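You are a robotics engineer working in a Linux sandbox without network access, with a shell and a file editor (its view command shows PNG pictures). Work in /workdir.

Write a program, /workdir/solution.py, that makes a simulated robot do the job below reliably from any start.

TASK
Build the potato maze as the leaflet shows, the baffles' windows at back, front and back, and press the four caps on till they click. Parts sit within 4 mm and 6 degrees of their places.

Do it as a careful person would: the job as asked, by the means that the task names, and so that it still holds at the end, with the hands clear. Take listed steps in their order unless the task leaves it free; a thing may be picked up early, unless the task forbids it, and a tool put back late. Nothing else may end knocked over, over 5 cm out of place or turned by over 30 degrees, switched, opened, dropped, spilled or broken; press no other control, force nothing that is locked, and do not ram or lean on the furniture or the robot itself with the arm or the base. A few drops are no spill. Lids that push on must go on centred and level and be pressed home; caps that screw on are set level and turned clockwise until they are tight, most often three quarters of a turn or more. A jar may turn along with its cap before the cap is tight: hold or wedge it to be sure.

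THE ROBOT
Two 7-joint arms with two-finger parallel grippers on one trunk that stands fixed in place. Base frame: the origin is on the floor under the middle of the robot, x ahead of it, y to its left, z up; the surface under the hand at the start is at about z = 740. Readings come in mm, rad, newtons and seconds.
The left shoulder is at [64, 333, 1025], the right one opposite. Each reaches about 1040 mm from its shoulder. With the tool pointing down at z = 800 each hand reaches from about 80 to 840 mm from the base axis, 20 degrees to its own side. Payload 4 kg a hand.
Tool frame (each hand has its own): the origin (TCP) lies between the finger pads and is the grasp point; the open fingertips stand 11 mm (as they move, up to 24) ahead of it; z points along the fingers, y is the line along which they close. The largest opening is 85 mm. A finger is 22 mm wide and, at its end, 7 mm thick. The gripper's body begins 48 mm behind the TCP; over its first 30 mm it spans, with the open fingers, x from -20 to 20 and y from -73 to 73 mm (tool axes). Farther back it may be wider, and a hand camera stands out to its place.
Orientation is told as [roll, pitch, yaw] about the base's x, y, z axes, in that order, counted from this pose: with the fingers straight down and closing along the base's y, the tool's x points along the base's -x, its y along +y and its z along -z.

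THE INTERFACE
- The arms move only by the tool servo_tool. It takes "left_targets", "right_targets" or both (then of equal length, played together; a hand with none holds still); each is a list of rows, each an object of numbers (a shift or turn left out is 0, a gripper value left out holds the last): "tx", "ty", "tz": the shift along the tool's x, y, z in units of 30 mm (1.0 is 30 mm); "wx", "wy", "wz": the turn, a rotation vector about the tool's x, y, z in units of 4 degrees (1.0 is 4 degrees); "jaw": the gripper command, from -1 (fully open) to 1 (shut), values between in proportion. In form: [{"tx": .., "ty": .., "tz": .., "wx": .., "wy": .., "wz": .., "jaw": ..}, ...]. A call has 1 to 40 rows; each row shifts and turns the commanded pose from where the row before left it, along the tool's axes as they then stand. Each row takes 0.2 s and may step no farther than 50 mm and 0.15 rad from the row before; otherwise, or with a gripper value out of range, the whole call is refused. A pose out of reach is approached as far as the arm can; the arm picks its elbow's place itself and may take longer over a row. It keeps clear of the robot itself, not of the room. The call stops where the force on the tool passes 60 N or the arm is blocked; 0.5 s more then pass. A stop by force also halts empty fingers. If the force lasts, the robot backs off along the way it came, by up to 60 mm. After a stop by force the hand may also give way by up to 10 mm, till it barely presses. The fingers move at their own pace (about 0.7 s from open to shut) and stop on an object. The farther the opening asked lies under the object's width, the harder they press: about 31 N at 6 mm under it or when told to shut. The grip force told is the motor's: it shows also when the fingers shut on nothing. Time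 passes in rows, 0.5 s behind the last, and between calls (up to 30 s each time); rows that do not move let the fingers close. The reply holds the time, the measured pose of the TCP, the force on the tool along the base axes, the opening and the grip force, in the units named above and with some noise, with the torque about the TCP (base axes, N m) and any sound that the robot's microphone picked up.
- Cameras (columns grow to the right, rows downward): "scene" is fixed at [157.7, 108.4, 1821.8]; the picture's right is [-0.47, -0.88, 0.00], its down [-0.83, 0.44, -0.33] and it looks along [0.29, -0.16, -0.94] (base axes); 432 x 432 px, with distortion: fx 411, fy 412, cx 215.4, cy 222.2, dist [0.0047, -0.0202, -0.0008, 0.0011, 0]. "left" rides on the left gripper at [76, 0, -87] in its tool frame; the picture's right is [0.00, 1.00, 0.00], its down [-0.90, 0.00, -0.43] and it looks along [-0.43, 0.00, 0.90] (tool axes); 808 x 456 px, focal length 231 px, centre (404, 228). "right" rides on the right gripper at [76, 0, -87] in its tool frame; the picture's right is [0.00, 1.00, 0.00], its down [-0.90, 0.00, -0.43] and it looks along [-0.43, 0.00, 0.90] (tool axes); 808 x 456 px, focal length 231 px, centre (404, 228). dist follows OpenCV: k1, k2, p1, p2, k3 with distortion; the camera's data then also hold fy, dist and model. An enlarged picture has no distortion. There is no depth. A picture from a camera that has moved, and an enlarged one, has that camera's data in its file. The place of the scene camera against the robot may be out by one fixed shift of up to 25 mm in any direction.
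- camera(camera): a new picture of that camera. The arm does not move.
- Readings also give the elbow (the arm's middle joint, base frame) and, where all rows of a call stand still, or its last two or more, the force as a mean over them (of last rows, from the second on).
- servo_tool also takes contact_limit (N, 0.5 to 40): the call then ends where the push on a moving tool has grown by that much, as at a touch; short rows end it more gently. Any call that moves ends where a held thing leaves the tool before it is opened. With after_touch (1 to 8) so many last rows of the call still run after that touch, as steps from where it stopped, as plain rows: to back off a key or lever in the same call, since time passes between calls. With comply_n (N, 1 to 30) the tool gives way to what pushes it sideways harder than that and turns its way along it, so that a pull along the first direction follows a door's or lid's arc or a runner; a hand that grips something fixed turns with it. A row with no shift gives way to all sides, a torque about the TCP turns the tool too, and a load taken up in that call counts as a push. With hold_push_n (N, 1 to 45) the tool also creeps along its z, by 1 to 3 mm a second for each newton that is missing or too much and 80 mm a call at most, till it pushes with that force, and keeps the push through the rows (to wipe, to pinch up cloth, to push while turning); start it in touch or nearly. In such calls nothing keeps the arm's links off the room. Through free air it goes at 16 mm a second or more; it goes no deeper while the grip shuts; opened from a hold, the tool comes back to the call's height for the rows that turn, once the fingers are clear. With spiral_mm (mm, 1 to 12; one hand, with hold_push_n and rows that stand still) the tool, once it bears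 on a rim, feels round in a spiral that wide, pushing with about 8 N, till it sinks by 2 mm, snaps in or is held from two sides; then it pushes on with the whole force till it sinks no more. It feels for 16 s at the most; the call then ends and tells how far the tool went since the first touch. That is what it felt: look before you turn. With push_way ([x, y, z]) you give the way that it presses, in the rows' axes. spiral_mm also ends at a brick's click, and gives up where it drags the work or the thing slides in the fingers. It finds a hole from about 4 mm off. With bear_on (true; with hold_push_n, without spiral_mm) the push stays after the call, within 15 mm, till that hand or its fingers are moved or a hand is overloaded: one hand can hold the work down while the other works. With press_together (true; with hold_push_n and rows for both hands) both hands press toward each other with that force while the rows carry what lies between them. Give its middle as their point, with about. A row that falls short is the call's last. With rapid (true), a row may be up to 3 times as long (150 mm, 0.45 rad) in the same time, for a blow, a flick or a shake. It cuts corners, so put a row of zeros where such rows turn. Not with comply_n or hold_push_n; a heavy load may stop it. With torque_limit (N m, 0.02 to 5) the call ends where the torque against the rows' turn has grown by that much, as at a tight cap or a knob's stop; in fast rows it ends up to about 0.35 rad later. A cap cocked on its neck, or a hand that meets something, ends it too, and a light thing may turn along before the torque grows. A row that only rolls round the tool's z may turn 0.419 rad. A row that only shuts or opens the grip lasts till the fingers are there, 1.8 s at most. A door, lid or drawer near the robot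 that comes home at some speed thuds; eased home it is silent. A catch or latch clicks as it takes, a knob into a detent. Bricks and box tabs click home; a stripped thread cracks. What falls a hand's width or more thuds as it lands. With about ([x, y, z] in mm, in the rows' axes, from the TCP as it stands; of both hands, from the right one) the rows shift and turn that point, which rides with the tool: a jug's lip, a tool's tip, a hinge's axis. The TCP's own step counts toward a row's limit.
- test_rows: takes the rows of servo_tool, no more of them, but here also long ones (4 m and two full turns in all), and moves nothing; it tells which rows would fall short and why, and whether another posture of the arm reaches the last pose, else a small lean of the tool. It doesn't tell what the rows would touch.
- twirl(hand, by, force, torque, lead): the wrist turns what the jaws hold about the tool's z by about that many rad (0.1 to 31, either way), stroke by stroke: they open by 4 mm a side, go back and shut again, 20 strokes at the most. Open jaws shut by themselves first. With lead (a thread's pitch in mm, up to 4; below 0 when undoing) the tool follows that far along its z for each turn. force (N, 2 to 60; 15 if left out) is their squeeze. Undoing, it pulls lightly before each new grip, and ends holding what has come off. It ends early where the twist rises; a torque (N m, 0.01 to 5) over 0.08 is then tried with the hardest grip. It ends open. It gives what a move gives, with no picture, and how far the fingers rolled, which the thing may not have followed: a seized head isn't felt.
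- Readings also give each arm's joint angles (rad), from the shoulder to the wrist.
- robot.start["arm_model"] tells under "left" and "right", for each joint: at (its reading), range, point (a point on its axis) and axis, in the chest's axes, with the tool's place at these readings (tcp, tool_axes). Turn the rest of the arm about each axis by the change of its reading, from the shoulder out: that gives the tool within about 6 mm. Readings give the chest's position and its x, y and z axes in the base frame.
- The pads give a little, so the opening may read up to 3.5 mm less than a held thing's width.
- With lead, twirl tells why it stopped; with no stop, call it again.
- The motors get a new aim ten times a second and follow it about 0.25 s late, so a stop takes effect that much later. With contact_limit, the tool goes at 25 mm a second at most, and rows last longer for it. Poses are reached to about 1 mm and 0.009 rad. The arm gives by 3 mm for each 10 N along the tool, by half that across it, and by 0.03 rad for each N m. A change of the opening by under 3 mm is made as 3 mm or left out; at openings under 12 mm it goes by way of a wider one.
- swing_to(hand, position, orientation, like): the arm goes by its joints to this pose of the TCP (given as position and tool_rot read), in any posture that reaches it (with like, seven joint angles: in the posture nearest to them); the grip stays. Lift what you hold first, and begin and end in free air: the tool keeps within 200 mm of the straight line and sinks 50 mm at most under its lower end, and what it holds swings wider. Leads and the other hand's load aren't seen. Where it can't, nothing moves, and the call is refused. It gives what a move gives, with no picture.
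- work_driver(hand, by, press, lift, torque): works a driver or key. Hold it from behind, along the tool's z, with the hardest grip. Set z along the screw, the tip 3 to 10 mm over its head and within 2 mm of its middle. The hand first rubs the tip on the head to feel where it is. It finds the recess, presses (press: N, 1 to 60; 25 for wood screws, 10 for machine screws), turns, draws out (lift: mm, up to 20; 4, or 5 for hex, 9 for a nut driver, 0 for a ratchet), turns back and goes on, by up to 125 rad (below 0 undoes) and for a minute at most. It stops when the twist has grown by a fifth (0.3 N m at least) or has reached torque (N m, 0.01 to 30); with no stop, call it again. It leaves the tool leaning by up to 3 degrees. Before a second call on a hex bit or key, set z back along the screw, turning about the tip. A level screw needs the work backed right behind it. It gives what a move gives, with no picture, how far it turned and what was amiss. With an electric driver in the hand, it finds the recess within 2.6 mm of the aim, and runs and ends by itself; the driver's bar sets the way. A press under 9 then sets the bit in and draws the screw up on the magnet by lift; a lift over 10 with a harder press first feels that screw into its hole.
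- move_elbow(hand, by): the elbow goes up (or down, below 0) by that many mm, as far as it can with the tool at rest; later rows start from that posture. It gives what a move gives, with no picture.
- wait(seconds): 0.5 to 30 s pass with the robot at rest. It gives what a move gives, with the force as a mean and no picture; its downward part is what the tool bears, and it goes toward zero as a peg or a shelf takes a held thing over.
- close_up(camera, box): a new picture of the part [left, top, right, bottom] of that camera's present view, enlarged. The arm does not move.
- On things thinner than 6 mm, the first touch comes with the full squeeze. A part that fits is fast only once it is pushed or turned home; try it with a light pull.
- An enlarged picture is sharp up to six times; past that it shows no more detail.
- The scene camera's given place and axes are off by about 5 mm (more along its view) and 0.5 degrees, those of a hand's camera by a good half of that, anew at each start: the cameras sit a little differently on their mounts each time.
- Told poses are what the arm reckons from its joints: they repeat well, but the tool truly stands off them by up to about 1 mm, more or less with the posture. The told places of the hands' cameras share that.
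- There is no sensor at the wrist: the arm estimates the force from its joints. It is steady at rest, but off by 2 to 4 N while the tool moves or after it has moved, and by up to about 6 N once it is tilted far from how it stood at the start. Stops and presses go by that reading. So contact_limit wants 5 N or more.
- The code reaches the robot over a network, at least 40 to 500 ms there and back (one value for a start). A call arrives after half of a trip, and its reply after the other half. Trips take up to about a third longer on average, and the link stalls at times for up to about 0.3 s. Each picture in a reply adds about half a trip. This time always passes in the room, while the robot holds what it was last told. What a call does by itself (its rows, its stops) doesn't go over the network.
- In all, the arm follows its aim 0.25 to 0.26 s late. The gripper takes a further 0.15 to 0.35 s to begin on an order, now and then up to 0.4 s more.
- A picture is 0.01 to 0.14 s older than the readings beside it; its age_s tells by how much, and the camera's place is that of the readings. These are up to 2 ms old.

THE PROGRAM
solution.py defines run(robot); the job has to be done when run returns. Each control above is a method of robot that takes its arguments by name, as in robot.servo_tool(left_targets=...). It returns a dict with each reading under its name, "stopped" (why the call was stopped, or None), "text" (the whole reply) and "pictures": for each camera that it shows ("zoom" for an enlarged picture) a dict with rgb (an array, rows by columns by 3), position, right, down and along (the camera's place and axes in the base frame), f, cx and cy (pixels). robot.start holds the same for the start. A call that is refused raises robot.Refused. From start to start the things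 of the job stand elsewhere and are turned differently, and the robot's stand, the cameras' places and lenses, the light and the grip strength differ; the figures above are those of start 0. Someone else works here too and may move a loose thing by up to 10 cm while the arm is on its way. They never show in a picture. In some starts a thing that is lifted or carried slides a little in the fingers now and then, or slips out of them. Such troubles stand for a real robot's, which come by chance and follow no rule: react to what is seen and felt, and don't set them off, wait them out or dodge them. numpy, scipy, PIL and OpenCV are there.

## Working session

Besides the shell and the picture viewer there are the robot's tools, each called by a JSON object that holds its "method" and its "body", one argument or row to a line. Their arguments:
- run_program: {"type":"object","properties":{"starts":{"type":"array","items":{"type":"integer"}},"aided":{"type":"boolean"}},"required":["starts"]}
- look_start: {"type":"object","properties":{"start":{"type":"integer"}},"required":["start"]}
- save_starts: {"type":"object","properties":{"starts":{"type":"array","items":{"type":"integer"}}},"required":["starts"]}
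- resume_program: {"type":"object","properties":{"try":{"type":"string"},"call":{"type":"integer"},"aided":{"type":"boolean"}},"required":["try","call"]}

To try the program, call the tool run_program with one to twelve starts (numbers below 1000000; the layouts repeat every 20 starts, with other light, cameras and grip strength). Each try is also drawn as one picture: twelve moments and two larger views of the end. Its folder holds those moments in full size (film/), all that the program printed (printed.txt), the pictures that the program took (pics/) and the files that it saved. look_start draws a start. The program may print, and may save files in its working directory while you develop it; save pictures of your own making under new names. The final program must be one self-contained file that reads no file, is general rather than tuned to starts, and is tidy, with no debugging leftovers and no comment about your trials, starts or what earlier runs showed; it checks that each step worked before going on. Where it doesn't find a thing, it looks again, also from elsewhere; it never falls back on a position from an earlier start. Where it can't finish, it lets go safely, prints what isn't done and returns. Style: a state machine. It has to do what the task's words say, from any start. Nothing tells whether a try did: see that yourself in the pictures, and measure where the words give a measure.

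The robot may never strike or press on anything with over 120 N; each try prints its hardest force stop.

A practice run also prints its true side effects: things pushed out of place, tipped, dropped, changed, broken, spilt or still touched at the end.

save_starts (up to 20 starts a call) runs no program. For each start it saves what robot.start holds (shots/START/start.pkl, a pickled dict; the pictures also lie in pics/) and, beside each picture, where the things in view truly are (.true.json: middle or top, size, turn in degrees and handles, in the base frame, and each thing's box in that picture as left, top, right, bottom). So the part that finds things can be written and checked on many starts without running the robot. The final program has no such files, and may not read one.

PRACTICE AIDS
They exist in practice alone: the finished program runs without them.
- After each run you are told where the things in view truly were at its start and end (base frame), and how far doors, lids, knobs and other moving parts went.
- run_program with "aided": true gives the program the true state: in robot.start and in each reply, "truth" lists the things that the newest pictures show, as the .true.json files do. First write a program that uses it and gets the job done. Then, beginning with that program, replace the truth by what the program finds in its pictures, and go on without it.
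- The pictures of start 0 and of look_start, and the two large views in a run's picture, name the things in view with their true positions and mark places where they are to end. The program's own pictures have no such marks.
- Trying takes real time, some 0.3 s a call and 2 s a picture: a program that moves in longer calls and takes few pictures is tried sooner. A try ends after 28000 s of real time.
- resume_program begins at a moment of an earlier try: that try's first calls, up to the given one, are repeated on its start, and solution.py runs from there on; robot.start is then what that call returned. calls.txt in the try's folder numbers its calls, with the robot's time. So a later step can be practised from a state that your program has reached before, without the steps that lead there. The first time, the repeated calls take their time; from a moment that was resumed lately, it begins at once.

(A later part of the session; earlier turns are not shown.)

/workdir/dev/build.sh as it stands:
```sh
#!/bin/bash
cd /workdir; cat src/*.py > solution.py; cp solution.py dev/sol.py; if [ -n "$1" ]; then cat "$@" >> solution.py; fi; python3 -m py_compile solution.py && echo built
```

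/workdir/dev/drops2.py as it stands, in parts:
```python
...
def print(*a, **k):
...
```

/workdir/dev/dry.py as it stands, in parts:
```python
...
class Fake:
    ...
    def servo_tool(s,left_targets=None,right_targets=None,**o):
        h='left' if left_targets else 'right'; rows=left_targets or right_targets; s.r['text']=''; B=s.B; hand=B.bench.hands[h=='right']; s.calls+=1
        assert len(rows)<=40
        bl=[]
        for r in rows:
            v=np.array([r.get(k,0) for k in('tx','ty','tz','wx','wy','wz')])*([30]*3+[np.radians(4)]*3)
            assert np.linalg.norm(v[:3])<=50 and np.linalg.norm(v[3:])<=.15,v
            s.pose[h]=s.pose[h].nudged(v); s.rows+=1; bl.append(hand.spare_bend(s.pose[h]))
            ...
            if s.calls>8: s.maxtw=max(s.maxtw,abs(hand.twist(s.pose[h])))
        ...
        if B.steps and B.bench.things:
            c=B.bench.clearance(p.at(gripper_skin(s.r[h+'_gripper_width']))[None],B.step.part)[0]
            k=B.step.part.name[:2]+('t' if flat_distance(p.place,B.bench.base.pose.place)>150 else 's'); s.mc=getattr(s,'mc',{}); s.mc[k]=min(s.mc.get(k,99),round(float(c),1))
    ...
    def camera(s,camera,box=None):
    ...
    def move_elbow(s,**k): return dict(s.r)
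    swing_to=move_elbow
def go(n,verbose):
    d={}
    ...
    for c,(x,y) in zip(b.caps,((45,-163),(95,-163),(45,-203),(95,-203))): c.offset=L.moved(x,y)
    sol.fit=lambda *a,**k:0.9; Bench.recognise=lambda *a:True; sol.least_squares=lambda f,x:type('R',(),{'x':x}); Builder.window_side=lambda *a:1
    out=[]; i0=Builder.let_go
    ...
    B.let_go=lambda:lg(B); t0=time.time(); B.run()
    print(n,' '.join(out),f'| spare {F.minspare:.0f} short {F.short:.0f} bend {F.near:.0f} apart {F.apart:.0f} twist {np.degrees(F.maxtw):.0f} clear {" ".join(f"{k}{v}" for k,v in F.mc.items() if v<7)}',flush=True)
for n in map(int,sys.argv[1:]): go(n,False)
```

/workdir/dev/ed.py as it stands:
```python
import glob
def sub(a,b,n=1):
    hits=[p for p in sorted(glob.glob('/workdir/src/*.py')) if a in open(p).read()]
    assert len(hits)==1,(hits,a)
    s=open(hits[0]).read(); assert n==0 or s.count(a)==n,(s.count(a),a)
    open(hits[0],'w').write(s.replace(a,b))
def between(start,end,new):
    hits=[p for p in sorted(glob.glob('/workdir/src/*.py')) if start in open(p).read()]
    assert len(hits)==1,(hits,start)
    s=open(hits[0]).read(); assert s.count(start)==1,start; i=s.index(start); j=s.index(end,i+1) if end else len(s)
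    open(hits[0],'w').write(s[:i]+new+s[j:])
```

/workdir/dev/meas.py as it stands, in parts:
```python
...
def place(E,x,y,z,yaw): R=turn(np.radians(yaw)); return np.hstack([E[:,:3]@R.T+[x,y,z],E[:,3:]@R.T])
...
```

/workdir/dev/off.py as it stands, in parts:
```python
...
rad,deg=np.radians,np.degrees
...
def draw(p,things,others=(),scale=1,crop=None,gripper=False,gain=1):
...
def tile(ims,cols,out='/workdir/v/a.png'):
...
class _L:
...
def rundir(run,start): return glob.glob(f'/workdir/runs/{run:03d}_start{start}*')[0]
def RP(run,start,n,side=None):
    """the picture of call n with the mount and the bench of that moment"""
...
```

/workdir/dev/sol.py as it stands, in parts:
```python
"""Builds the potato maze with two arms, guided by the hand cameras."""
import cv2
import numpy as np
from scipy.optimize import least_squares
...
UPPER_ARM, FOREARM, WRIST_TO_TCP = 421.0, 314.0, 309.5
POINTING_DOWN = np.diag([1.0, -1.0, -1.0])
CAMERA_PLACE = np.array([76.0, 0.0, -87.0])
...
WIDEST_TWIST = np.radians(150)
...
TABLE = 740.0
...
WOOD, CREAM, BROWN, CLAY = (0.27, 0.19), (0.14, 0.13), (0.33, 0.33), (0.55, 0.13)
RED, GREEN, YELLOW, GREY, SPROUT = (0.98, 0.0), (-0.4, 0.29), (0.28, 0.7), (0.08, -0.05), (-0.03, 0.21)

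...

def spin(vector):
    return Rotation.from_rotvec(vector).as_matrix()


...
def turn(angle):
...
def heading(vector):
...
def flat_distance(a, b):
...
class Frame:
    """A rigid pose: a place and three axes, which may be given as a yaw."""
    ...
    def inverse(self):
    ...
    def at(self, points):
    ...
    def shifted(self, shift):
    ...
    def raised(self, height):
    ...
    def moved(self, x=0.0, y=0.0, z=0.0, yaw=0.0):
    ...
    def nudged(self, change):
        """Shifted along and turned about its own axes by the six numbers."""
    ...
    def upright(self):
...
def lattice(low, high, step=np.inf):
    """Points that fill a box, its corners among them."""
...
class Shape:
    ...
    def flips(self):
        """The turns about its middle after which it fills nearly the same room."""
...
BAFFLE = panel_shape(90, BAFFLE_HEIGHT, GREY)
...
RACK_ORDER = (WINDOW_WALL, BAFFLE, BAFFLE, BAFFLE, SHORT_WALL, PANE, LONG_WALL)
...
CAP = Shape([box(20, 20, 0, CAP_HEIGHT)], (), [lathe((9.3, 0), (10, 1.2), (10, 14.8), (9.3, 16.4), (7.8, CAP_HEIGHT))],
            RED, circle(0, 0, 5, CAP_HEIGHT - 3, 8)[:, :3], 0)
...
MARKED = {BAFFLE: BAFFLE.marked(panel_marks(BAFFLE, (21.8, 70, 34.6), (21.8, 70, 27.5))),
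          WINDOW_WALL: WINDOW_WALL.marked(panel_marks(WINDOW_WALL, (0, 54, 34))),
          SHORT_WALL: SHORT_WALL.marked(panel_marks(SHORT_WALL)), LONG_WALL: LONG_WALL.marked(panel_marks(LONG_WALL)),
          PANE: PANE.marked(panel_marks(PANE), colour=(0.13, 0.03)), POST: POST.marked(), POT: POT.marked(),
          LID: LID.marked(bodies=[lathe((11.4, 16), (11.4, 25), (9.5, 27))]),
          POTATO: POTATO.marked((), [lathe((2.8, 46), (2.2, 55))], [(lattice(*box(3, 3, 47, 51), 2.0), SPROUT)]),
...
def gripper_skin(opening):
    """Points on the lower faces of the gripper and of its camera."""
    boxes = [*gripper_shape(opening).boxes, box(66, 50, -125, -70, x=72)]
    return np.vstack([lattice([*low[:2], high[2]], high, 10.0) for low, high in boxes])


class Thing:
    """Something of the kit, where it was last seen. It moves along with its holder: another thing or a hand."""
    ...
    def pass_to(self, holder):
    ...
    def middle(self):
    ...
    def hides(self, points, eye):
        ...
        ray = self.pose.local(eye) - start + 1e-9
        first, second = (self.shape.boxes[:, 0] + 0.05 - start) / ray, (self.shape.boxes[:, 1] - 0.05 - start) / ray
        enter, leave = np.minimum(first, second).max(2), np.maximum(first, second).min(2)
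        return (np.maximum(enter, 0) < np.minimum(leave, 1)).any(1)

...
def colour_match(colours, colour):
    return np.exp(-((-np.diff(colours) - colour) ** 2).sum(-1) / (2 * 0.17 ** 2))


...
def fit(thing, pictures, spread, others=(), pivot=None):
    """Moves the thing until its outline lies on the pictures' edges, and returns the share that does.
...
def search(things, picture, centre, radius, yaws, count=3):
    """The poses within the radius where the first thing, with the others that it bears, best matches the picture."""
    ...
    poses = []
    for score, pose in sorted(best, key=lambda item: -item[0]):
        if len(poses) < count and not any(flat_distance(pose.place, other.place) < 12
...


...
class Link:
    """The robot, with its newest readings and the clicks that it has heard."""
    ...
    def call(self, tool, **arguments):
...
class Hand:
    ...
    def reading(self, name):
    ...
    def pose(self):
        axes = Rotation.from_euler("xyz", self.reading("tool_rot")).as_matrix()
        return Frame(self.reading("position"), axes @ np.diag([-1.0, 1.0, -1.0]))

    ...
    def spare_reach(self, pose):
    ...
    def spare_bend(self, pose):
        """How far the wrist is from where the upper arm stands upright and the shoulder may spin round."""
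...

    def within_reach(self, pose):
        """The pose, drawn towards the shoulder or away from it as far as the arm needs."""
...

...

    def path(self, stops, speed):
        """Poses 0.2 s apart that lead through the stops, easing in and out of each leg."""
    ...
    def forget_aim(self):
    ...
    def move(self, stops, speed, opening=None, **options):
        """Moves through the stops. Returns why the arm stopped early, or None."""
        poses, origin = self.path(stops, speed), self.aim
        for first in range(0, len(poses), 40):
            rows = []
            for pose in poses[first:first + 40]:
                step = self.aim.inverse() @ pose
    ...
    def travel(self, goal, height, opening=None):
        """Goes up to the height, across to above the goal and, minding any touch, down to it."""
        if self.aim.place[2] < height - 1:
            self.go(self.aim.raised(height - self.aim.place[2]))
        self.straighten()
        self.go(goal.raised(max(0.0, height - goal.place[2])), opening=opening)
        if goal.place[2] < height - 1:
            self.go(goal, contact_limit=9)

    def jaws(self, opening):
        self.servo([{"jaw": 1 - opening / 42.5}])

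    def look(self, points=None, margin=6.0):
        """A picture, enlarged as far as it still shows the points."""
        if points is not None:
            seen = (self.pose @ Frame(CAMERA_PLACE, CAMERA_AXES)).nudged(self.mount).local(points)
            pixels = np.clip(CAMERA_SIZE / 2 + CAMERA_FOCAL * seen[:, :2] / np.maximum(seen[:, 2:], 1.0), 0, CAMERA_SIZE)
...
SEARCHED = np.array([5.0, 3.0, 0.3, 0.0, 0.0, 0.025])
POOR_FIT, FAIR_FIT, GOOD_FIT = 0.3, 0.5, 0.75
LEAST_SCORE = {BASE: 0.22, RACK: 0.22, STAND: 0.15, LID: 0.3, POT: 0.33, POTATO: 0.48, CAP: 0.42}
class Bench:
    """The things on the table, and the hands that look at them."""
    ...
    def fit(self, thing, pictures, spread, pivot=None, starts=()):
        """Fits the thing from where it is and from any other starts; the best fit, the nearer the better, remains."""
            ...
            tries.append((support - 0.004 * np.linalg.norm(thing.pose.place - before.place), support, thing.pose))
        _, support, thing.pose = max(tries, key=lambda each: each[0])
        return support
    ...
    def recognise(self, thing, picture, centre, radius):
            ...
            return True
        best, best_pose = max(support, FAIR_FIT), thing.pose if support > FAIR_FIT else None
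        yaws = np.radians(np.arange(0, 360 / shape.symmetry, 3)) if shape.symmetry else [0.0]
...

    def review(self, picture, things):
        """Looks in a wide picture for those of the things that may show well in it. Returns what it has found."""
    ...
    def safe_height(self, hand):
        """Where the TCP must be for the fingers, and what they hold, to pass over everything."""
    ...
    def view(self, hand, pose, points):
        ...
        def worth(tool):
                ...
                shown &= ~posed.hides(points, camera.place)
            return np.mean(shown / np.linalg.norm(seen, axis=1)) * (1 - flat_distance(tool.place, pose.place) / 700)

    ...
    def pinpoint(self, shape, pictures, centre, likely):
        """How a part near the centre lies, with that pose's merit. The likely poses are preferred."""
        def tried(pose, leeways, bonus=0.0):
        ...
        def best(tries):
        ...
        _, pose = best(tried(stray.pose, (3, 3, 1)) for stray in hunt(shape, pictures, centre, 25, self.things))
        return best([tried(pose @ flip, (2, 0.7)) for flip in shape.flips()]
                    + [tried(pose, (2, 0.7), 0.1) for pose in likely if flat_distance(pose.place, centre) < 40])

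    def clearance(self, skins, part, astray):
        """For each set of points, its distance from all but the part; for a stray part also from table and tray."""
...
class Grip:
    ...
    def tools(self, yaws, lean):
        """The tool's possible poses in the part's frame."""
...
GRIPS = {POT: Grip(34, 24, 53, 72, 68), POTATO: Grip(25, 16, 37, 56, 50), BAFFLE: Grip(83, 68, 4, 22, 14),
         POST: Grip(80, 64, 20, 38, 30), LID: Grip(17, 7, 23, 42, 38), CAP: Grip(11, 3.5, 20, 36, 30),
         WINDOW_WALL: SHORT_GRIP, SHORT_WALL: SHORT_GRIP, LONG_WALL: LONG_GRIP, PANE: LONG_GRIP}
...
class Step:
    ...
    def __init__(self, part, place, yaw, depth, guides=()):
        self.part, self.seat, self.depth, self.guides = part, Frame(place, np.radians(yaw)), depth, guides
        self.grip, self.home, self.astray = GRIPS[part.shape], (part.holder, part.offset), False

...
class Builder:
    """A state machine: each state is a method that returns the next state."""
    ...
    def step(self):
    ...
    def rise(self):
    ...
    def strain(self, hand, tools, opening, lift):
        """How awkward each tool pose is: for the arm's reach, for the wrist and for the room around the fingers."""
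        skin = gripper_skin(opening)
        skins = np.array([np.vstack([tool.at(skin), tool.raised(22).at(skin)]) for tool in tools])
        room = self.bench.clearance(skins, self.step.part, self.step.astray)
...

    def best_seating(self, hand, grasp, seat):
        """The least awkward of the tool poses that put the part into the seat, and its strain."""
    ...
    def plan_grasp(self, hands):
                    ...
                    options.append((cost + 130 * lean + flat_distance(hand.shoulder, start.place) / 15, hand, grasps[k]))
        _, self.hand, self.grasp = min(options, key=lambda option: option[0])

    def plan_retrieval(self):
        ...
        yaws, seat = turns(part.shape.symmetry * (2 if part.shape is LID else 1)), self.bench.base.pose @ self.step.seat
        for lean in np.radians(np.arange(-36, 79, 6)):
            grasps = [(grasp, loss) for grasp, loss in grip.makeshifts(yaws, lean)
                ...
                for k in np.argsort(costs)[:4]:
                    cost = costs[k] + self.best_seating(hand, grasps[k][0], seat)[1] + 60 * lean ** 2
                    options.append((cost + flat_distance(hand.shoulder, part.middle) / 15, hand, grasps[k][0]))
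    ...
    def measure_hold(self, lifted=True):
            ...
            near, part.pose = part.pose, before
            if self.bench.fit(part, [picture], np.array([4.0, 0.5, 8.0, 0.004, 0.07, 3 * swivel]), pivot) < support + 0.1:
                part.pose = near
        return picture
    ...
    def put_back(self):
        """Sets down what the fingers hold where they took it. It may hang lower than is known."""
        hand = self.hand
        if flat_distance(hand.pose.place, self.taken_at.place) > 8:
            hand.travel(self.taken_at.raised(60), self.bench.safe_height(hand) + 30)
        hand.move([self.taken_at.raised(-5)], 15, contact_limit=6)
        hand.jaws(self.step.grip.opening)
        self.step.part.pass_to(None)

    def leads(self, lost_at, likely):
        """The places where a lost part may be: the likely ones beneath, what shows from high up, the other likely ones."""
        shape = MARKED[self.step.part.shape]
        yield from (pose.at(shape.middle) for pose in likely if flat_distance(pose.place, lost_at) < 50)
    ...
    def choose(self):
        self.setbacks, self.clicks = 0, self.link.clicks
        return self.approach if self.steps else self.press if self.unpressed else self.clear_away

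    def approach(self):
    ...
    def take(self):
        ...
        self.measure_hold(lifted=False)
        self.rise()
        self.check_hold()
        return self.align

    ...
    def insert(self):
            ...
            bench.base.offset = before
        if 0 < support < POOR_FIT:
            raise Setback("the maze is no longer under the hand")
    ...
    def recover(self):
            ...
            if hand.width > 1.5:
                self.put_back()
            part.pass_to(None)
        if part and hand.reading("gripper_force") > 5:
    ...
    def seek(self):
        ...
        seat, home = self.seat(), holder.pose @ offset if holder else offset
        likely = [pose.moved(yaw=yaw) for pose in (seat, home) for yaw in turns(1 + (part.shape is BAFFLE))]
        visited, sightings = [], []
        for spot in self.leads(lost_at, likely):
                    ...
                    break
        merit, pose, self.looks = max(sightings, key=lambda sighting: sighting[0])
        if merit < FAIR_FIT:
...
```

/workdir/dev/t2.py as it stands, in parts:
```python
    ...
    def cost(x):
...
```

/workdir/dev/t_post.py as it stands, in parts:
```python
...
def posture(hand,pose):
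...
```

```bash
cd /workdir && python3 - <<'E'
import sys; sys.path.insert(0,'dev')
from ed import *
sub('import cv2\n','from contextlib import suppress\n\nimport cv2\n')
# A
between('    def within_reach(self, pose):','    def path(self, stops, speed):','''    def posture(self, pose):
        """The joint angles at a pose, with the elbow up."""
        arm = self.arm(pose)
        length = np.clip(np.linalg.norm(arm), 150, UPPER_ARM + FOREARM - 1)
        elbow = np.arccos((length ** 2 - UPPER_ARM ** 2 - FOREARM ** 2) / (2 * UPPER_ARM * FOREARM))
        shoulder = np.arctan2(np.hypot(arm[0], arm[1]), arm[2]) - np.arcsin(FOREARM * np.sin(elbow) / length)
        wrist = (turn(heading(arm)) @ spin([0, shoulder + elbow, 0])).T @ pose.axes @ turn(np.pi)
        roll, bend, twist = heading(wrist[:, 2]), np.arccos(np.clip(wrist[2, 2], -1, 1)), heading(wrist[2] * [-1, 1, 1])
        return np.array([-self.outward * heading(arm), shoulder, 0, elbow, self.outward * roll, bend, self.outward * twist])

    def contortion(self, pose):
        """By how many rad the elbow and the wrist leave their easy ranges at a pose."""
        elbow, roll, bend, twist = abs(self.posture(pose)[3:])
        return np.maximum(0, [elbow - 2.42, roll - 1.9, 0.45 - bend, bend - 1.9, twist - WIDEST_TWIST]).sum()

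    def within_reach(self, pose):
        """The pose, drawn towards the shoulder or away from it as far as the arm needs."""
        arm = self.arm(pose)
        distance = np.hypot(arm[0], arm[1])
        nearest = np.sqrt(max(280.0 ** 2, (FOREARM + 65) ** 2 - (UPPER_ARM - arm[2]) ** 2))
        wanted = np.clip(distance, nearest, np.sqrt((UPPER_ARM + FOREARM - 30) ** 2 - arm[2] ** 2))
        return pose.shifted(arm * [1, 1, 0] * (wanted / distance - 1))

    def swing(self, pose):
        """Goes by the joints to the pose, with the elbow up, if the robot finds a way."""
        turns = Rotation.from_matrix(pose.axes @ TOOL_AT_REST).as_euler("xyz")
        with suppress(Setback):
            self.link.call("swing_to", hand=self.side, position=pose.place.tolist(), orientation=turns.tolist(),
                           like=self.posture(pose).tolist())
        self.forget_aim()

    def straighten(self):
        """Brings the elbow back up if it has sagged to one side, and unwinds a shoulder that has spun round."""
        elbow = self.reading("elbow") - self.shoulder
        if abs((elbow @ turn(heading(self.arm(self.pose))))[1]) > 135:
            self.link.call("move_elbow", hand=self.side, by=200)
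            self.forget_aim()
        if abs(self.reading("joint angles")[2]) > 1.2:
            self.move([self.within_reach(self.aim.shifted(self.arm(self.aim) * [-0.9, -0.9, 0]))], 200.0)
            self.swing(self.aim)

''')
sub('POINTING_DOWN = np.diag([1.0, -1.0, -1.0])','POINTING_DOWN, TOOL_AT_REST = np.diag([1.0, -1.0, -1.0]), np.diag([-1.0, 1.0, -1.0])')
sub('axes @ np.diag([-1.0, 1.0, -1.0]))','axes @ TOOL_AT_REST)')
between('        """Goes up to the height, across to above the goal','    def jaws(self','''        """Goes up to the height, across to above the goal and, minding any touch, down to it.
        Where the straight way across would contort the arm, it swings over by its joints."""
        if self.aim.place[2] < height - 1:
            self.go(self.aim.raised(height - self.aim.place[2]))
        self.straighten()
        above = goal.raised(max(0.0, height - goal.place[2]))
        worst = max(map(self.contortion, self.path([above], 200.0)))
        if worst > 0.15 + max(self.contortion(self.aim), self.contortion(above)) or self.reading("joint angles")[5] < 0:
            self.go(self.aim.raised(50), opening=opening)
            self.swing(above.raised(50))
        self.go(above, opening=opening)
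        if goal.place[2] < height - 1:
            self.go(goal, contact_limit=9)

''')
# B
between('        skin = gripper_skin(opening)\n','    def best_seating','''        cost = np.zeros(len(tools))
        for k, tool in enumerate(tools):
            lifted, twist = tool.raised(lift), abs(hand.twist(tool))
            spare = hand.spare_reach(lifted)
            cost[k] += 3 * max(0, 35 - spare) + 1000 * max(0, 8 - spare) + 0.8 * max(0, 50 - hand.spare_bend(lifted))
            cost[k] += 2 * twist ** 2 + 1000 * (twist > WIDEST_TWIST) + 600 * max(hand.contortion(tool), hand.contortion(lifted))
            cost[k] += 0.5 * max(0, -hand.outward * tool.place[1] - 250)
        hopeful = np.flatnonzero(cost < cost.min() + 300)
        skin, lifts = gripper_skin(opening), (0, 22, 50, 80, 110)[:5 if self.step.astray else 2]
        skins = np.array([np.vstack([tools[k].raised(z).at(skin) for z in lifts]) for k in hopeful])
        room = np.zeros(len(tools))
        room[hopeful] = self.bench.clearance(skins, self.step.part, self.step.astray)
        return cost + 0.5 * np.maximum(0, 15 - room) + 6 * np.maximum(0, 6 - room) + 200 * (room < 0.5)

''')
sub('''    """Points on the lower faces of the gripper and of its camera."""''','''    """Points on the gripper and on its camera, most of them on their lower faces."""''')
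sub('''    return np.vstack([lattice([*low[:2], high[2]], high, 10.0) for low, high in boxes])''','''    return np.vstack([lattice([*low[:2], high[2]], high, 10.0) for low, high in boxes]
                     + [lattice(low, high, 40.0) for low, high in boxes])''')
sub('np.arange(-36, 79, 6)','np.arange(-60, 79, 6)')
sub('self.best_seating(hand, grasps[k][0], seat)[1] + 60 * lean ** 2','self.best_seating(hand, grasps[k][0], seat)[1] + 60 * (lean - 0.1) ** 2')
# C
sub('self.grip, self.home, self.astray = GRIPS[part.shape], (part.holder, part.offset), False','self.grip, self.home, self.astray = GRIPS[part.shape], None, False')
sub('''        return self.approach if self.steps else self.press if self.unpressed else self.clear_away
''','''        if not self.steps:
            return self.press if self.unpressed else self.clear_away
        self.step.home = self.step.part.holder, self.step.part.offset
        return self.approach
''')
# D
between('        best, best_pose = max(support, FAIR_FIT)','    def review(self','''        sightings = [(support, thing.pose)]
        yaws = np.radians(np.arange(0, 360 / shape.symmetry, 3)) if shape.symmetry else [0.0]
        group = [thing] + [other for other in self.kit if other.holder is thing]
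        others = [other for other in self.things if other not in group and other.holder not in self.hands]
        for score, pose in search(group, picture, centre, radius, yaws, 6):
            if score > LEAST_SCORE[shape] and all(other.distance(pose.at([[0, 0, 1]]))[0] > 4 for other in others):
                thing.offset = pose
                support = self.fit(thing, [picture], np.maximum(spread, SEARCHED))
                sightings.append((support + 0.5 * (score - 1.5 * LEAST_SCORE[shape]), thing.pose))
        _, pose = max(((merit - bool(before) * flat_distance(pose.place, centre) / 500, pose)
                       for merit, pose in sightings if merit > FAIR_FIT), key=first, default=(0, None))
        thing.offset = Frame([*pose.place[:2], level], pose.yaw) if pose else before
        return pose is not None

''')
sub('from contextlib import suppress\n','from contextlib import suppress\nfrom operator import itemgetter\n')
sub('key=lambda each: each[0]','key=first',0)
sub('key=lambda option: option[0]','key=first',0)
sub('key=lambda sighting: sighting[0]','key=first')
sub('key=lambda item: -item[0]','key=first, reverse=True')
sub('''def spin(vector):''','''first = itemgetter(0)


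def spin(vector):''')
sub('''        for first in range(0, len(poses), 40):
            rows = []
            for pose in poses[first:first + 40]:''','''        for start in range(0, len(poses), 40):
            rows = []
            for pose in poses[start:start + 40]:''')
sub('''        first, second = (self.shape.boxes[:, 0] + 0.05 - start) / ray, (self.shape.boxes[:, 1] - 0.05 - start) / ray
        enter, leave = np.minimum(first, second).max(2), np.maximum(first, second).min(2)''','''        low, high = (self.shape.boxes[:, 0] + 0.05 - start) / ray, (self.shape.boxes[:, 1] - 0.05 - start) / ray
        enter, leave = np.minimum(low, high).max(2), np.maximum(low, high).min(2)''')
# E
sub('''    return np.exp(-((-np.diff(colours) - colour) ** 2).sum(-1) / (2 * 0.17 ** 2))''','''    """How like the colour each one is. All strong reds count as one, for gloss makes them paler."""
    return np.exp(-((np.minimum(-np.diff(colours), [RED[0], np.inf]) - colour) ** 2).sum(-1) / (2 * 0.17 ** 2))''')
sub('RED, GREEN, YELLOW, GREY, SPROUT = (0.98, 0.0)','RED, GREEN, YELLOW, GREY, SPROUT = (0.72, -0.02)')
# F
sub('''        return best([tried(pose @ flip, (2, 0.7)) for flip in shape.flips()]
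''','''        return best([tried(pose @ flip, (2, 0.7)) for flip in shape.flips()]
                    + [tried(Frame([*pose.at(shape.middle)[:2], TABLE + 2], pose.yaw), (3, 3, 1))]
''')
sub('''        likely = [pose.moved(yaw=yaw) for pose in (seat, home) for yaw in turns(1 + (part.shape is BAFFLE))]
''','''        likely = [pose.upright().nudged([0, 0, 0, lean, 0, 0]).moved(yaw=yaw) for pose in (seat, home)
                  for yaw in turns(1 + (part.shape is BAFFLE)) for lean in (0, -0.09, 0.09)[:3 if part.shape in RACK_ORDER else 1]]
''')
# G
between('        """Sets down what the fingers hold where they took it.','    def leads(self','''        """Sets down what the fingers hold where they took it. It may hang lower than is known."""
        hand = self.hand
        with suppress(Setback):
            if flat_distance(hand.pose.place, self.taken_at.place) > 8:
                hand.travel(self.taken_at.raised(60), self.bench.safe_height(hand) + 30)
        above = self.taken_at if flat_distance(hand.pose.place, self.taken_at.place) < 10 else hand.aim
        hand.move([above.raised(self.taken_at.place[2] - 5 - above.place[2])], 15, contact_limit=6)
        hand.jaws(self.step.grip.opening)
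        self.step.part.pass_to(None)

''')
sub('''            self.rise()
            self.put_back()
        self.rise()''','''            self.put_back()
        self.rise()''')
# H
sub('''            if self.bench.fit(part, [picture], np.array([4.0, 0.5, 8.0, 0.004, 0.07, 3 * swivel]), pivot) < support + 0.1:
''','''            tilts = [pivot.nudged([0, 0, 0, 0, tilt, 0]) @ pivot.inverse() @ before for tilt in (-0.4, -0.2, 0.2, 0.4)]
            spread = np.array([4.0, 0.5, 8.0, 0.004, 0.07, 3 * swivel])
            if self.bench.fit(part, [picture], spread, pivot, tilts if self.setbacks else ()) < support + 0.1:
''')
# I
sub('if 0 < support < POOR_FIT:','if 0 < support < POOR_FIT and hand.pose.lean < 0.75:')
# J
sub('''            return np.mean(shown / np.linalg.norm(seen, axis=1)) * (1 - flat_distance(tool.place, pose.place) / 700)''','''            ease = 1 - flat_distance(tool.place, pose.place) / 700 - 4 * hand.contortion(tool)
            return (np.mean(shown / np.linalg.norm(seen, axis=1)) + 1e-6) * ease''')
E
sed -i 's/B.step.part)\[0\]/B.step.part,False)[0]/; s/s.r\[h+._joint angles.\]=\[0\]\*6+\[-hand.outward\*hand.twist(p)\]/s.r[h+"_joint angles"]=hand.posture(p).tolist(); s.mcon=max(getattr(s,"mcon",0),hand.contortion(p))/' dev/dry.py
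python3 - <<'E'
s=open('/workdir/dev/dry.py').read()
s=s.replace("    swing_to=move_elbow\n","""    def swing_to(s,hand,position,orientation,like):
        s.swings=getattr(s,'swings',0)+1; s.pose[hand]=Frame(position,Rotation.from_euler('xyz',orientation).as_matrix()@np.diag([-1.,1,-1]))
        s.r[hand+'_position']=position; s.r[hand+'_tool_rot']=orientation; s.r[hand+'_joint angles']=like; return dict(s.r)
""").replace("Builder.window_side=lambda *a:1","Builder.window_side=lambda *a:1; Builder.check_sprout=lambda *a:1").replace("f'| spare","f'| sw {getattr(F,\"swings\",0)} con {F.mcon:.2f} spare")
open('/workdir/dev/dry.py','w').write(s)
E
cat dev/dryall.sh; dev/build.sh; time python3 dev/dry.py 0 1
```

```text
#!/bin/bash
cd /workdir; for k in 0 1; do python3 dev/dry.py $(seq $k 2 19) > /tmp/dry$k.txt 2>&1 & done; wait
if grep -q Traceback /tmp/dry[01].txt; then tail -12 /tmp/dry0.txt; else cat /tmp/dry[01].txt | grep -v "maze is built" | sort -n | if [ -n "$1" ]; then cat; else sed -E 's/^([0-9]+) .* \| /\1 /'; fi; fi
built
The potato maze is built.
0 poR12/31 poR12/31 baL0/-27 baL0/-23 baL0/-18 poR0/79 poR0/-18 poR0/-33 poR0/-111 wiL0/-14 shL0/-35 loL0/67 clL0/63 liR0/70 caR0/79 caR0/12 caR12/-88 caR12/-73 | sw 0 con 0.10 spare 30 short 278 bend -14 apart 388 twist 122 clear pot5.8 pos5.0 bat6.2 bas4.0 sht6.2 shs5.6 lot5.2 cat6.6 cas4.5
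The potato maze is built.
1 poR12/-11 poR12/-11 baL0/24 baL0/27 baL0/31 poL22/-87 poR12/69 poR0/59 poR22/-53 wiL0/34 shL0/16 loL0/-66 clL0/-62 liR12/-40 caR22/-12 caR0/48 caR0/14 caR12/-33 | sw 1 con 0.39 spare 26 short 378 bend 37 apart 402 twist 114 clear pos5.0 bat6.2 bas2.6 sht6.2 shs4.4 lot5.2 cat5.2 cas4.5
real	0m31.781s
user	0m26.557s
sys	0m1.892s
```

```bash
cd /workdir && python3 - <<'E'
import re,glob,numpy as np
Q=[]
for f in glob.glob('runs/0[12][0789]_start*/log.txt'):
    if not re.search('/(017|019|020)_',f): continue
    for l in open(f):
        m=re.search(r' q\[([^]]*)\]',l)
        if m: Q.append([float(x) for x in m.group(1).split()])
Q=np.array(Q); np.set_printoptions(precision=2,suppress=True)
print(len(Q)); print(np.quantile(Q,[0,.001,.01,.5,.99,.999,1],axis=0))
E
cat >> dev/dry.py <<'E'
E
python3 - <<'E'
s=open('/workdir/dev/dry.py').read()
s=s.replace("s.mcon=max(getattr(s,\"mcon\",0),hand.contortion(p))","s.mcon=max(getattr(s,\"mcon\",0),hand.contortion(p)); os.environ.get('C') and hand.contortion(p)>0.1 and print('  con',B.steps[0].part.name if B.steps else '',p.place,np.round(hand.posture(p),2).tolist())")
s=s.replace("s.swings=getattr(s,'swings',0)+1;","s.swings=getattr(s,'swings',0)+1; print('  SWING',s.B.steps[0].part.name if s.B.steps else '',np.round(s.r[hand+'_joint angles'],2).tolist(),np.round(like,2).tolist());")
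open('/workdir/dev/dry.py','w').write(s)
E
C=1 python3 dev/dry.py 1 | cut -c1-200
```

```text
11371
[[-1.4  -0.98 -1.97  0.46 -0.81 -0.31 -3.06]
 [-1.11 -0.98 -1.2   0.56 -0.72  0.05 -2.29]
 [-0.65  0.14 -0.79  0.63 -0.58  0.3  -2.  ]
 [ 0.42  0.6   0.    1.54  0.    1.04  0.21]
 [ 1.18  1.04  0.91  2.36  0.56  1.54  2.  ]
 [ 2.04  1.09  1.71  2.55  1.27  1.66  2.89]
 [ 2.98  1.2   3.06  2.55  1.42  1.73  3.06]]
  con pot [ 429.4 -281.  1059.3] [0.14, 0.16, 0.0, 1.65, 0.0, 1.34, 3.0]
  SWING pot [0.14, 0.16, 0.0, 1.65, 0.0, 1.34, 3.0] [0.14, 0.16, 0.0, 1.65, 0.0, 1.34, 3.0]
The potato maze is built.
1 poR12/-11 poR12/-11 baL0/24 baL0/27 baL0/31 poL22/-87 poR12/69 poR0/59 poR22/-53 wiL0/34 shL0/16 loL0/-66 clL0/-62 liR12/-40 caR22/-12 caR0/48 caR0/14 caR12/-33 | sw 1 con 0.39 spare 26 short 378 be
```

```bash
cd /workdir && time dev/dryall.sh x > /tmp/new.txt; grep -h SWING /tmp/dry[01].txt | cut -c1-120; grep -v SWING /tmp/new.txt | sed -E 's/^([0-9]+) .* \| /\1 /; s/ clear.*//' ; grep -v SWING /tmp/new.txt | grep -oE '[a-z]{2}[LR][0-9]+/-?[0-9]+' | awk -F'[LR/]' '{l=$2; t=$3<0?-$3:$3; n[l]++; if (t>m[l]) m[l]=t} END {for (l in n) print "lean",l,n[l],"maxtwist",m[l]}'
```

```text
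  SWING pot [0.35, 0.15, 0.0, 1.54, -0.0, 1.45, 2.8] [0.35, 0.15, 0.0, 1.54, -0.0, 1.45, 2.8]
  SWING pot [0.13, 0.16, 0.0, 1.66, -0.0, 1.33, 3.02] [0.13, 0.16, 0.0, 1.66, -0.0, 1.33, 3.02]
  SWING pot [0.14, 0.16, 0.0, 1.65, 0.0, 1.34, 3.0] [0.14, 0.16, 0.0, 1.65, 0.0, 1.34, 3.0]
  SWING pot [0.32, 0.15, 0.0, 1.54, 0.0, 1.45, 2.82] [0.32, 0.15, 0.0, 1.54, 0.0, 1.45, 2.82]
  SWING pot [0.16, 0.16, 0.0, 1.61, -0.0, 1.37, 2.98] [0.16, 0.16, 0.0, 1.61, -0.0, 1.37, 2.98]
  SWING pot [0.08, 0.16, 0.0, 1.75, -0.0, 1.23, 3.06] [0.08, 0.16, 0.0, 1.75, -0.0, 1.23, 3.06]
  SWING pot [-0.12, 0.16, 0.0, 1.88, -0.0, 1.09, -3.02] [-0.12, 0.16, 0.0, 1.88, -0.0, 1.09, -3.02]
0 sw 0 con 0.10 spare 30 short 278 bend -14 apart 388 twist 122
1 sw 1 con 0.39 spare 26 short 378 bend 37 apart 402 twist 114
2 sw 0 con 0.09 spare 30 short 291 bend -3 apart 250 twist 141
3 sw 1 con 0.20 spare 43 short 361 bend 20 apart 422 twist 127
4 sw 0 con 0.05 spare 30 short 352 bend 34 apart 384 twist 118
5 sw 1 con 0.36 spare 30 short 290 bend -4 apart 237 twist 152
6 sw 0 con 0.07 spare 36 short 328 bend -7 apart 309 twist 120
7 sw 0 con 0.11 spare 26 short 329 bend -5 apart 268 twist 135
8 sw 0 con 0.01 spare 37 short 362 bend 20 apart 448 twist 138
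9 sw 0 con 0.00 spare 30 short 309 bend 5 apart 250 twist 123
10 sw 1 con 0.18 spare 30 short 273 bend -15 apart 204 twist 136
11 sw 0 con 0.01 spare 26 short 368 bend 27 apart 463 twist 119
12 sw 0 con 0.05 spare 30 short 345 bend 37 apart 376 twist 135
13 sw 0 con 0.09 spare 31 short 331 bend -0 apart 349 twist 133
14 sw 0 con 0.00 spare 27 short 380 bend 37 apart 298 twist 118
15 sw 1 con 0.44 spare 30 short 334 bend 1 apart 363 twist 136
16 sw 1 con 0.40 spare 28 short 371 bend 40 apart 442 twist 119
17 sw 0 con 0.03 spare 39 short 337 bend 22 apart 281 twist 117
18 sw 0 con 0.00 spare 35 short 306 bend 2 apart 219 twist 119
19 sw 1 con 0.40 spare 24 short 341 bend 35 apart 473 twist 118
lean 0 291 maxtwist 133
lean 12 60 maxtwist 142
lean 22 9 maxtwist 91
real	2m58.320s
user	4m23.299s
sys	0m15.974s
```

```bash
cd /workdir && cat > dev/t_cap.py <<'E'
import sys,re; sys.path.insert(0,'dev')
from off import *
from multiprocessing import Pool
def one(R):
    run,start=map(int,re.search(r'(\d+)_start(\d+)',R).groups())
    m=re.search(r'search cap 1 \[(\d+)\] r350 \[(.*)\]',open(R+'/log.txt').read())
    if not m: return ''
    p,b=RP(run,start,int(m.group(1))); eye=p.camera.place; c=eye+p.camera.axes[:,2]*100
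    t=Thing('c',CAP,Frame([*c[:2],744])); r=search([t],p,c,350,[0.0],6)
    return f"{start}: "+' '.join(f'{s:.2f}'[1:] for s,_ in r[3:])
if __name__=='__main__':
    with Pool(2) as pool: print(' | '.join(pool.map(one,sorted(glob.glob('runs/019_*')+glob.glob('runs/020_*')+glob.glob('runs/021_*')))))
E
python3 dev/t_cap.py
cat > dev/t_pin2.py <<'E'
import sys; sys.path.insert(0,'dev')
from off import *
import sol
def case(run,start,ns,name,centre,home=None):
    P=[RP(run,start,n) for n in ns]; b=P[-1][1]; part=[t for t in b.kit if t.name==name][0]; b.kit=[t for t in b.kit if t is not part]
    likely=[]
    if home:
        h=[t for t in Bench(sol.Link.__new__(sol.Link) and __import__('off')._L()).kit if t.name==name][0].offset
        likely=[(b.rack.pose@h).nudged([0,0,0,l,0,0]) for l in (0,-.09,.09)]
    a0=sol.fit_anyhow
    def a(stray,*x):
        m=a0(stray,*x); V and print('   ',x[-1],round(m,2),stray.middle.round(),round(deg(np.arccos(stray.pose.axes[2,2].clip(-1,1))))); return m
    sol.fit_anyhow=a
    m,pose=b.pinpoint(MARKED[part.shape],[p for p,_ in P],np.array(centre,float),likely); sol.fit_anyhow=a0
    print(name,round(m,2),pose.at(part.shape.middle).round(1),round(deg(np.arccos(pose.axes[2,2].clip(-1,1)))))
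    return [p for p,_ in P],b,Thing('x',MARKED[part.shape],pose)
V=1
if __name__=='__main__':
    P,b,t=case(30,101,(110,112,114),'pot',(410,-111,770)); ims=[draw(p,[t],b.things)[::1,200:608] for p in P]
    P,b,t=case(30,102,(373,375,377),'short wall',(510,344,791),1); ims+=[draw(p,[t],b.things)[::1,200:608] for p in P]
    tile(ims,3)
E
python3 dev/t_pin2.py
```

```text
23: .84 .37 .25 | 47: .82 .47 .35 | 50: .83 .32 .23 | 60: .82 .25 .16 | 62: .75 .34 .25 | 63: .81 .33 .22 |  | 68: .84 .40 .38 | 69: .82 .31 .24 | 71: .82 .16 .16 | 72: .82 .42 .37 | 75: .85 .24 .16 | 61: .79 .29 .18 | 62: .73 .36 .23 | 64: .86 .46 .38 | 65: .89 .39 .27 | 66: .84 .38 .23 | 67: .85 .46 .36 | 73: .80 .39 .23 | 74: .87 .35 .20 | 76: .84 .19 .16 | 77: .84 .38 .32 | 78: .81 .44 .31 | 79: .84 .29 .17 | 100: .80 .20 .17 | 101: .83 .36 .21 | 102: .81 .25 .16 | 103: .82 .37 .25 | 104: .84 .47 .38 | 105: .82 .37 .24 | 106: .80 .38 .24 | 107: .83 .43 .37 | 108: .79 .38 .37 | 109: .82 .34 .24 | 110: .85 .33 .23 | 111: .82 .15 .10
    (3, 3, 1) 0.42 [ 406. -110.  793.] 170
    (3, 3, 1) 0.47 [ 412. -110.  787.] 165
    (3, 3, 1) 0.47 [ 411. -117.  788.] 164
    (3, 3, 1) 0.36 [ 403. -116.  785.] 164
    (3, 3, 1) 0.34 [ 415. -110.  795.] 167
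    (3, 3, 1) 0.45 [ 406. -109.  788.] 166
    (2, 0.7) 0.23 [ 409. -113.  788.] 15
    (2, 0.7) 0.47 [ 409. -117.  788.] 165
    (3, 3, 1) 0.72 [ 409. -112.  757.] 1
pot 0.72 [ 408.9 -112.3  756.6] 1
    (3, 3, 1) 0.64 [509. 344. 791.] 174
    (3, 3, 1) 0.42 [511. 345. 809.] 90
    (3, 3, 1) 0.64 [509. 344. 791.] 174
    (2, 0.7) 0.66 [509. 344. 791.] 6
    (2, 0.7) 0.66 [509. 344. 791.] 6
    (2, 0.7) 0.65 [509. 344. 791.] 174
    (2, 0.7) 0.64 [509. 344. 791.] 174
    (2, 0.7) 0.58 [509. 343. 791.] 89
    (2, 0.7) 0.59 [509. 343. 791.] 91
    (2, 0.7) 0.58 [509. 343. 791.] 89
    (2, 0.7) 0.59 [509. 343. 791.] 91
    (3, 3, 1) 0.66 [509. 344. 791.] 6
    (2, 0.7) 0.66 [509. 344. 791.] 6
    (2, 0.7) 0.66 [509. 344. 791.] 6
    (2, 0.7) 0.19 [503. 341. 791.] 7
short wall 0.76 [509.2 343.7 790.8] 6
```

View /workdir/v/a.png

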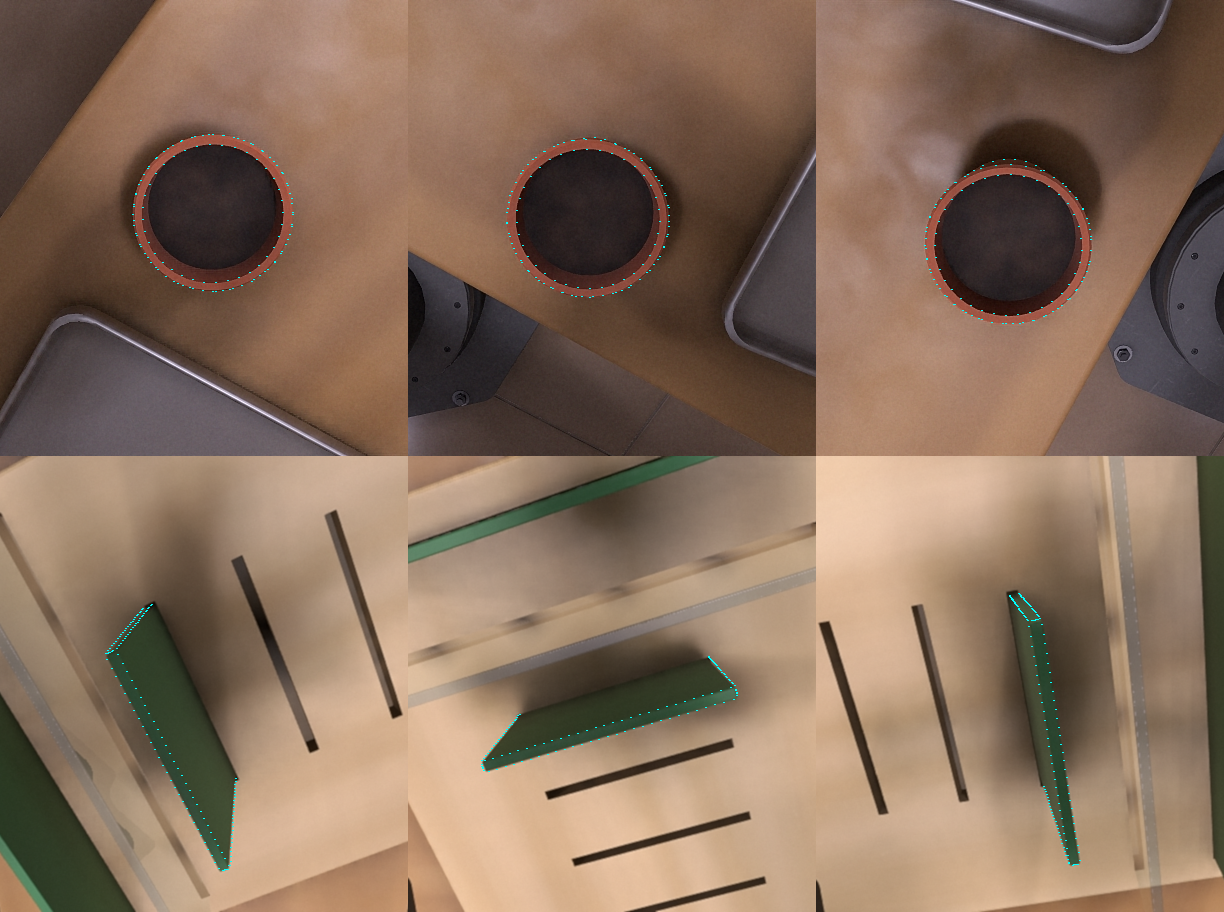

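```bash
cd /workdir && cat > dev/t_cap2.py <<'E'
import sys,re; sys.path.insert(0,'dev')
from off import *
for run,start in ((19,47),(20,64),(20,67),(20,78),(21,104),(21,107),(19,72)):
    R=rundir(run,start); m=re.search(r'search cap 1 \[(\d+)\] r350',open(R+'/log.txt').read())
    p,b=RP(run,start,int(m.group(1))); eye=p.camera.place; c=eye+p.camera.axes[:,2]*100
    t=Thing('c',CAP,Frame([*c[:2],744])); s,pose=search([t],p,c,350,[0.0],6)[4]; t.offset=pose
    _,b2=RP(run,start,[json.loads(l)['n'] for l in open(R+'/pics.jsonl')][16])
    print(start,round(s,2),pose.place,'pot',b2.pot.pose.place.round() if b2.pot.offset else None,'fit',round(fit(t,[p],SEARCHED*[1,1,1,1,1,0],b2.things),2))
E
python3 dev/t_cap2.py
```

```text
47 0.47 [ 793.83 -159.62  744.  ] pot [395.  73. 775.] fit 0.37
64 0.46 [ 854.07 -153.47  744.  ] pot [475.  99. 776.] fit 0.36
67 0.46 [ 795.79 -158.11  744.  ] pot [396.  74. 776.] fit 0.36
78 0.44 [748.76 -36.78 744.  ] pot [409.  98. 776.] fit 0.33
104 0.47 [ 854.03 -153.03  744.  ] pot [476.  99. 776.] fit 0.35
107 0.43 [ 797.05 -158.56  744.  ] pot [396.  74. 775.] fit 0.38
72 0.42 [ 821.12 -264.54  744.  ] pot [487.   5. 776.] fit 0.39
```

```bash
cd /workdir && dev/build.sh dev/log.py
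```

```text
built
```

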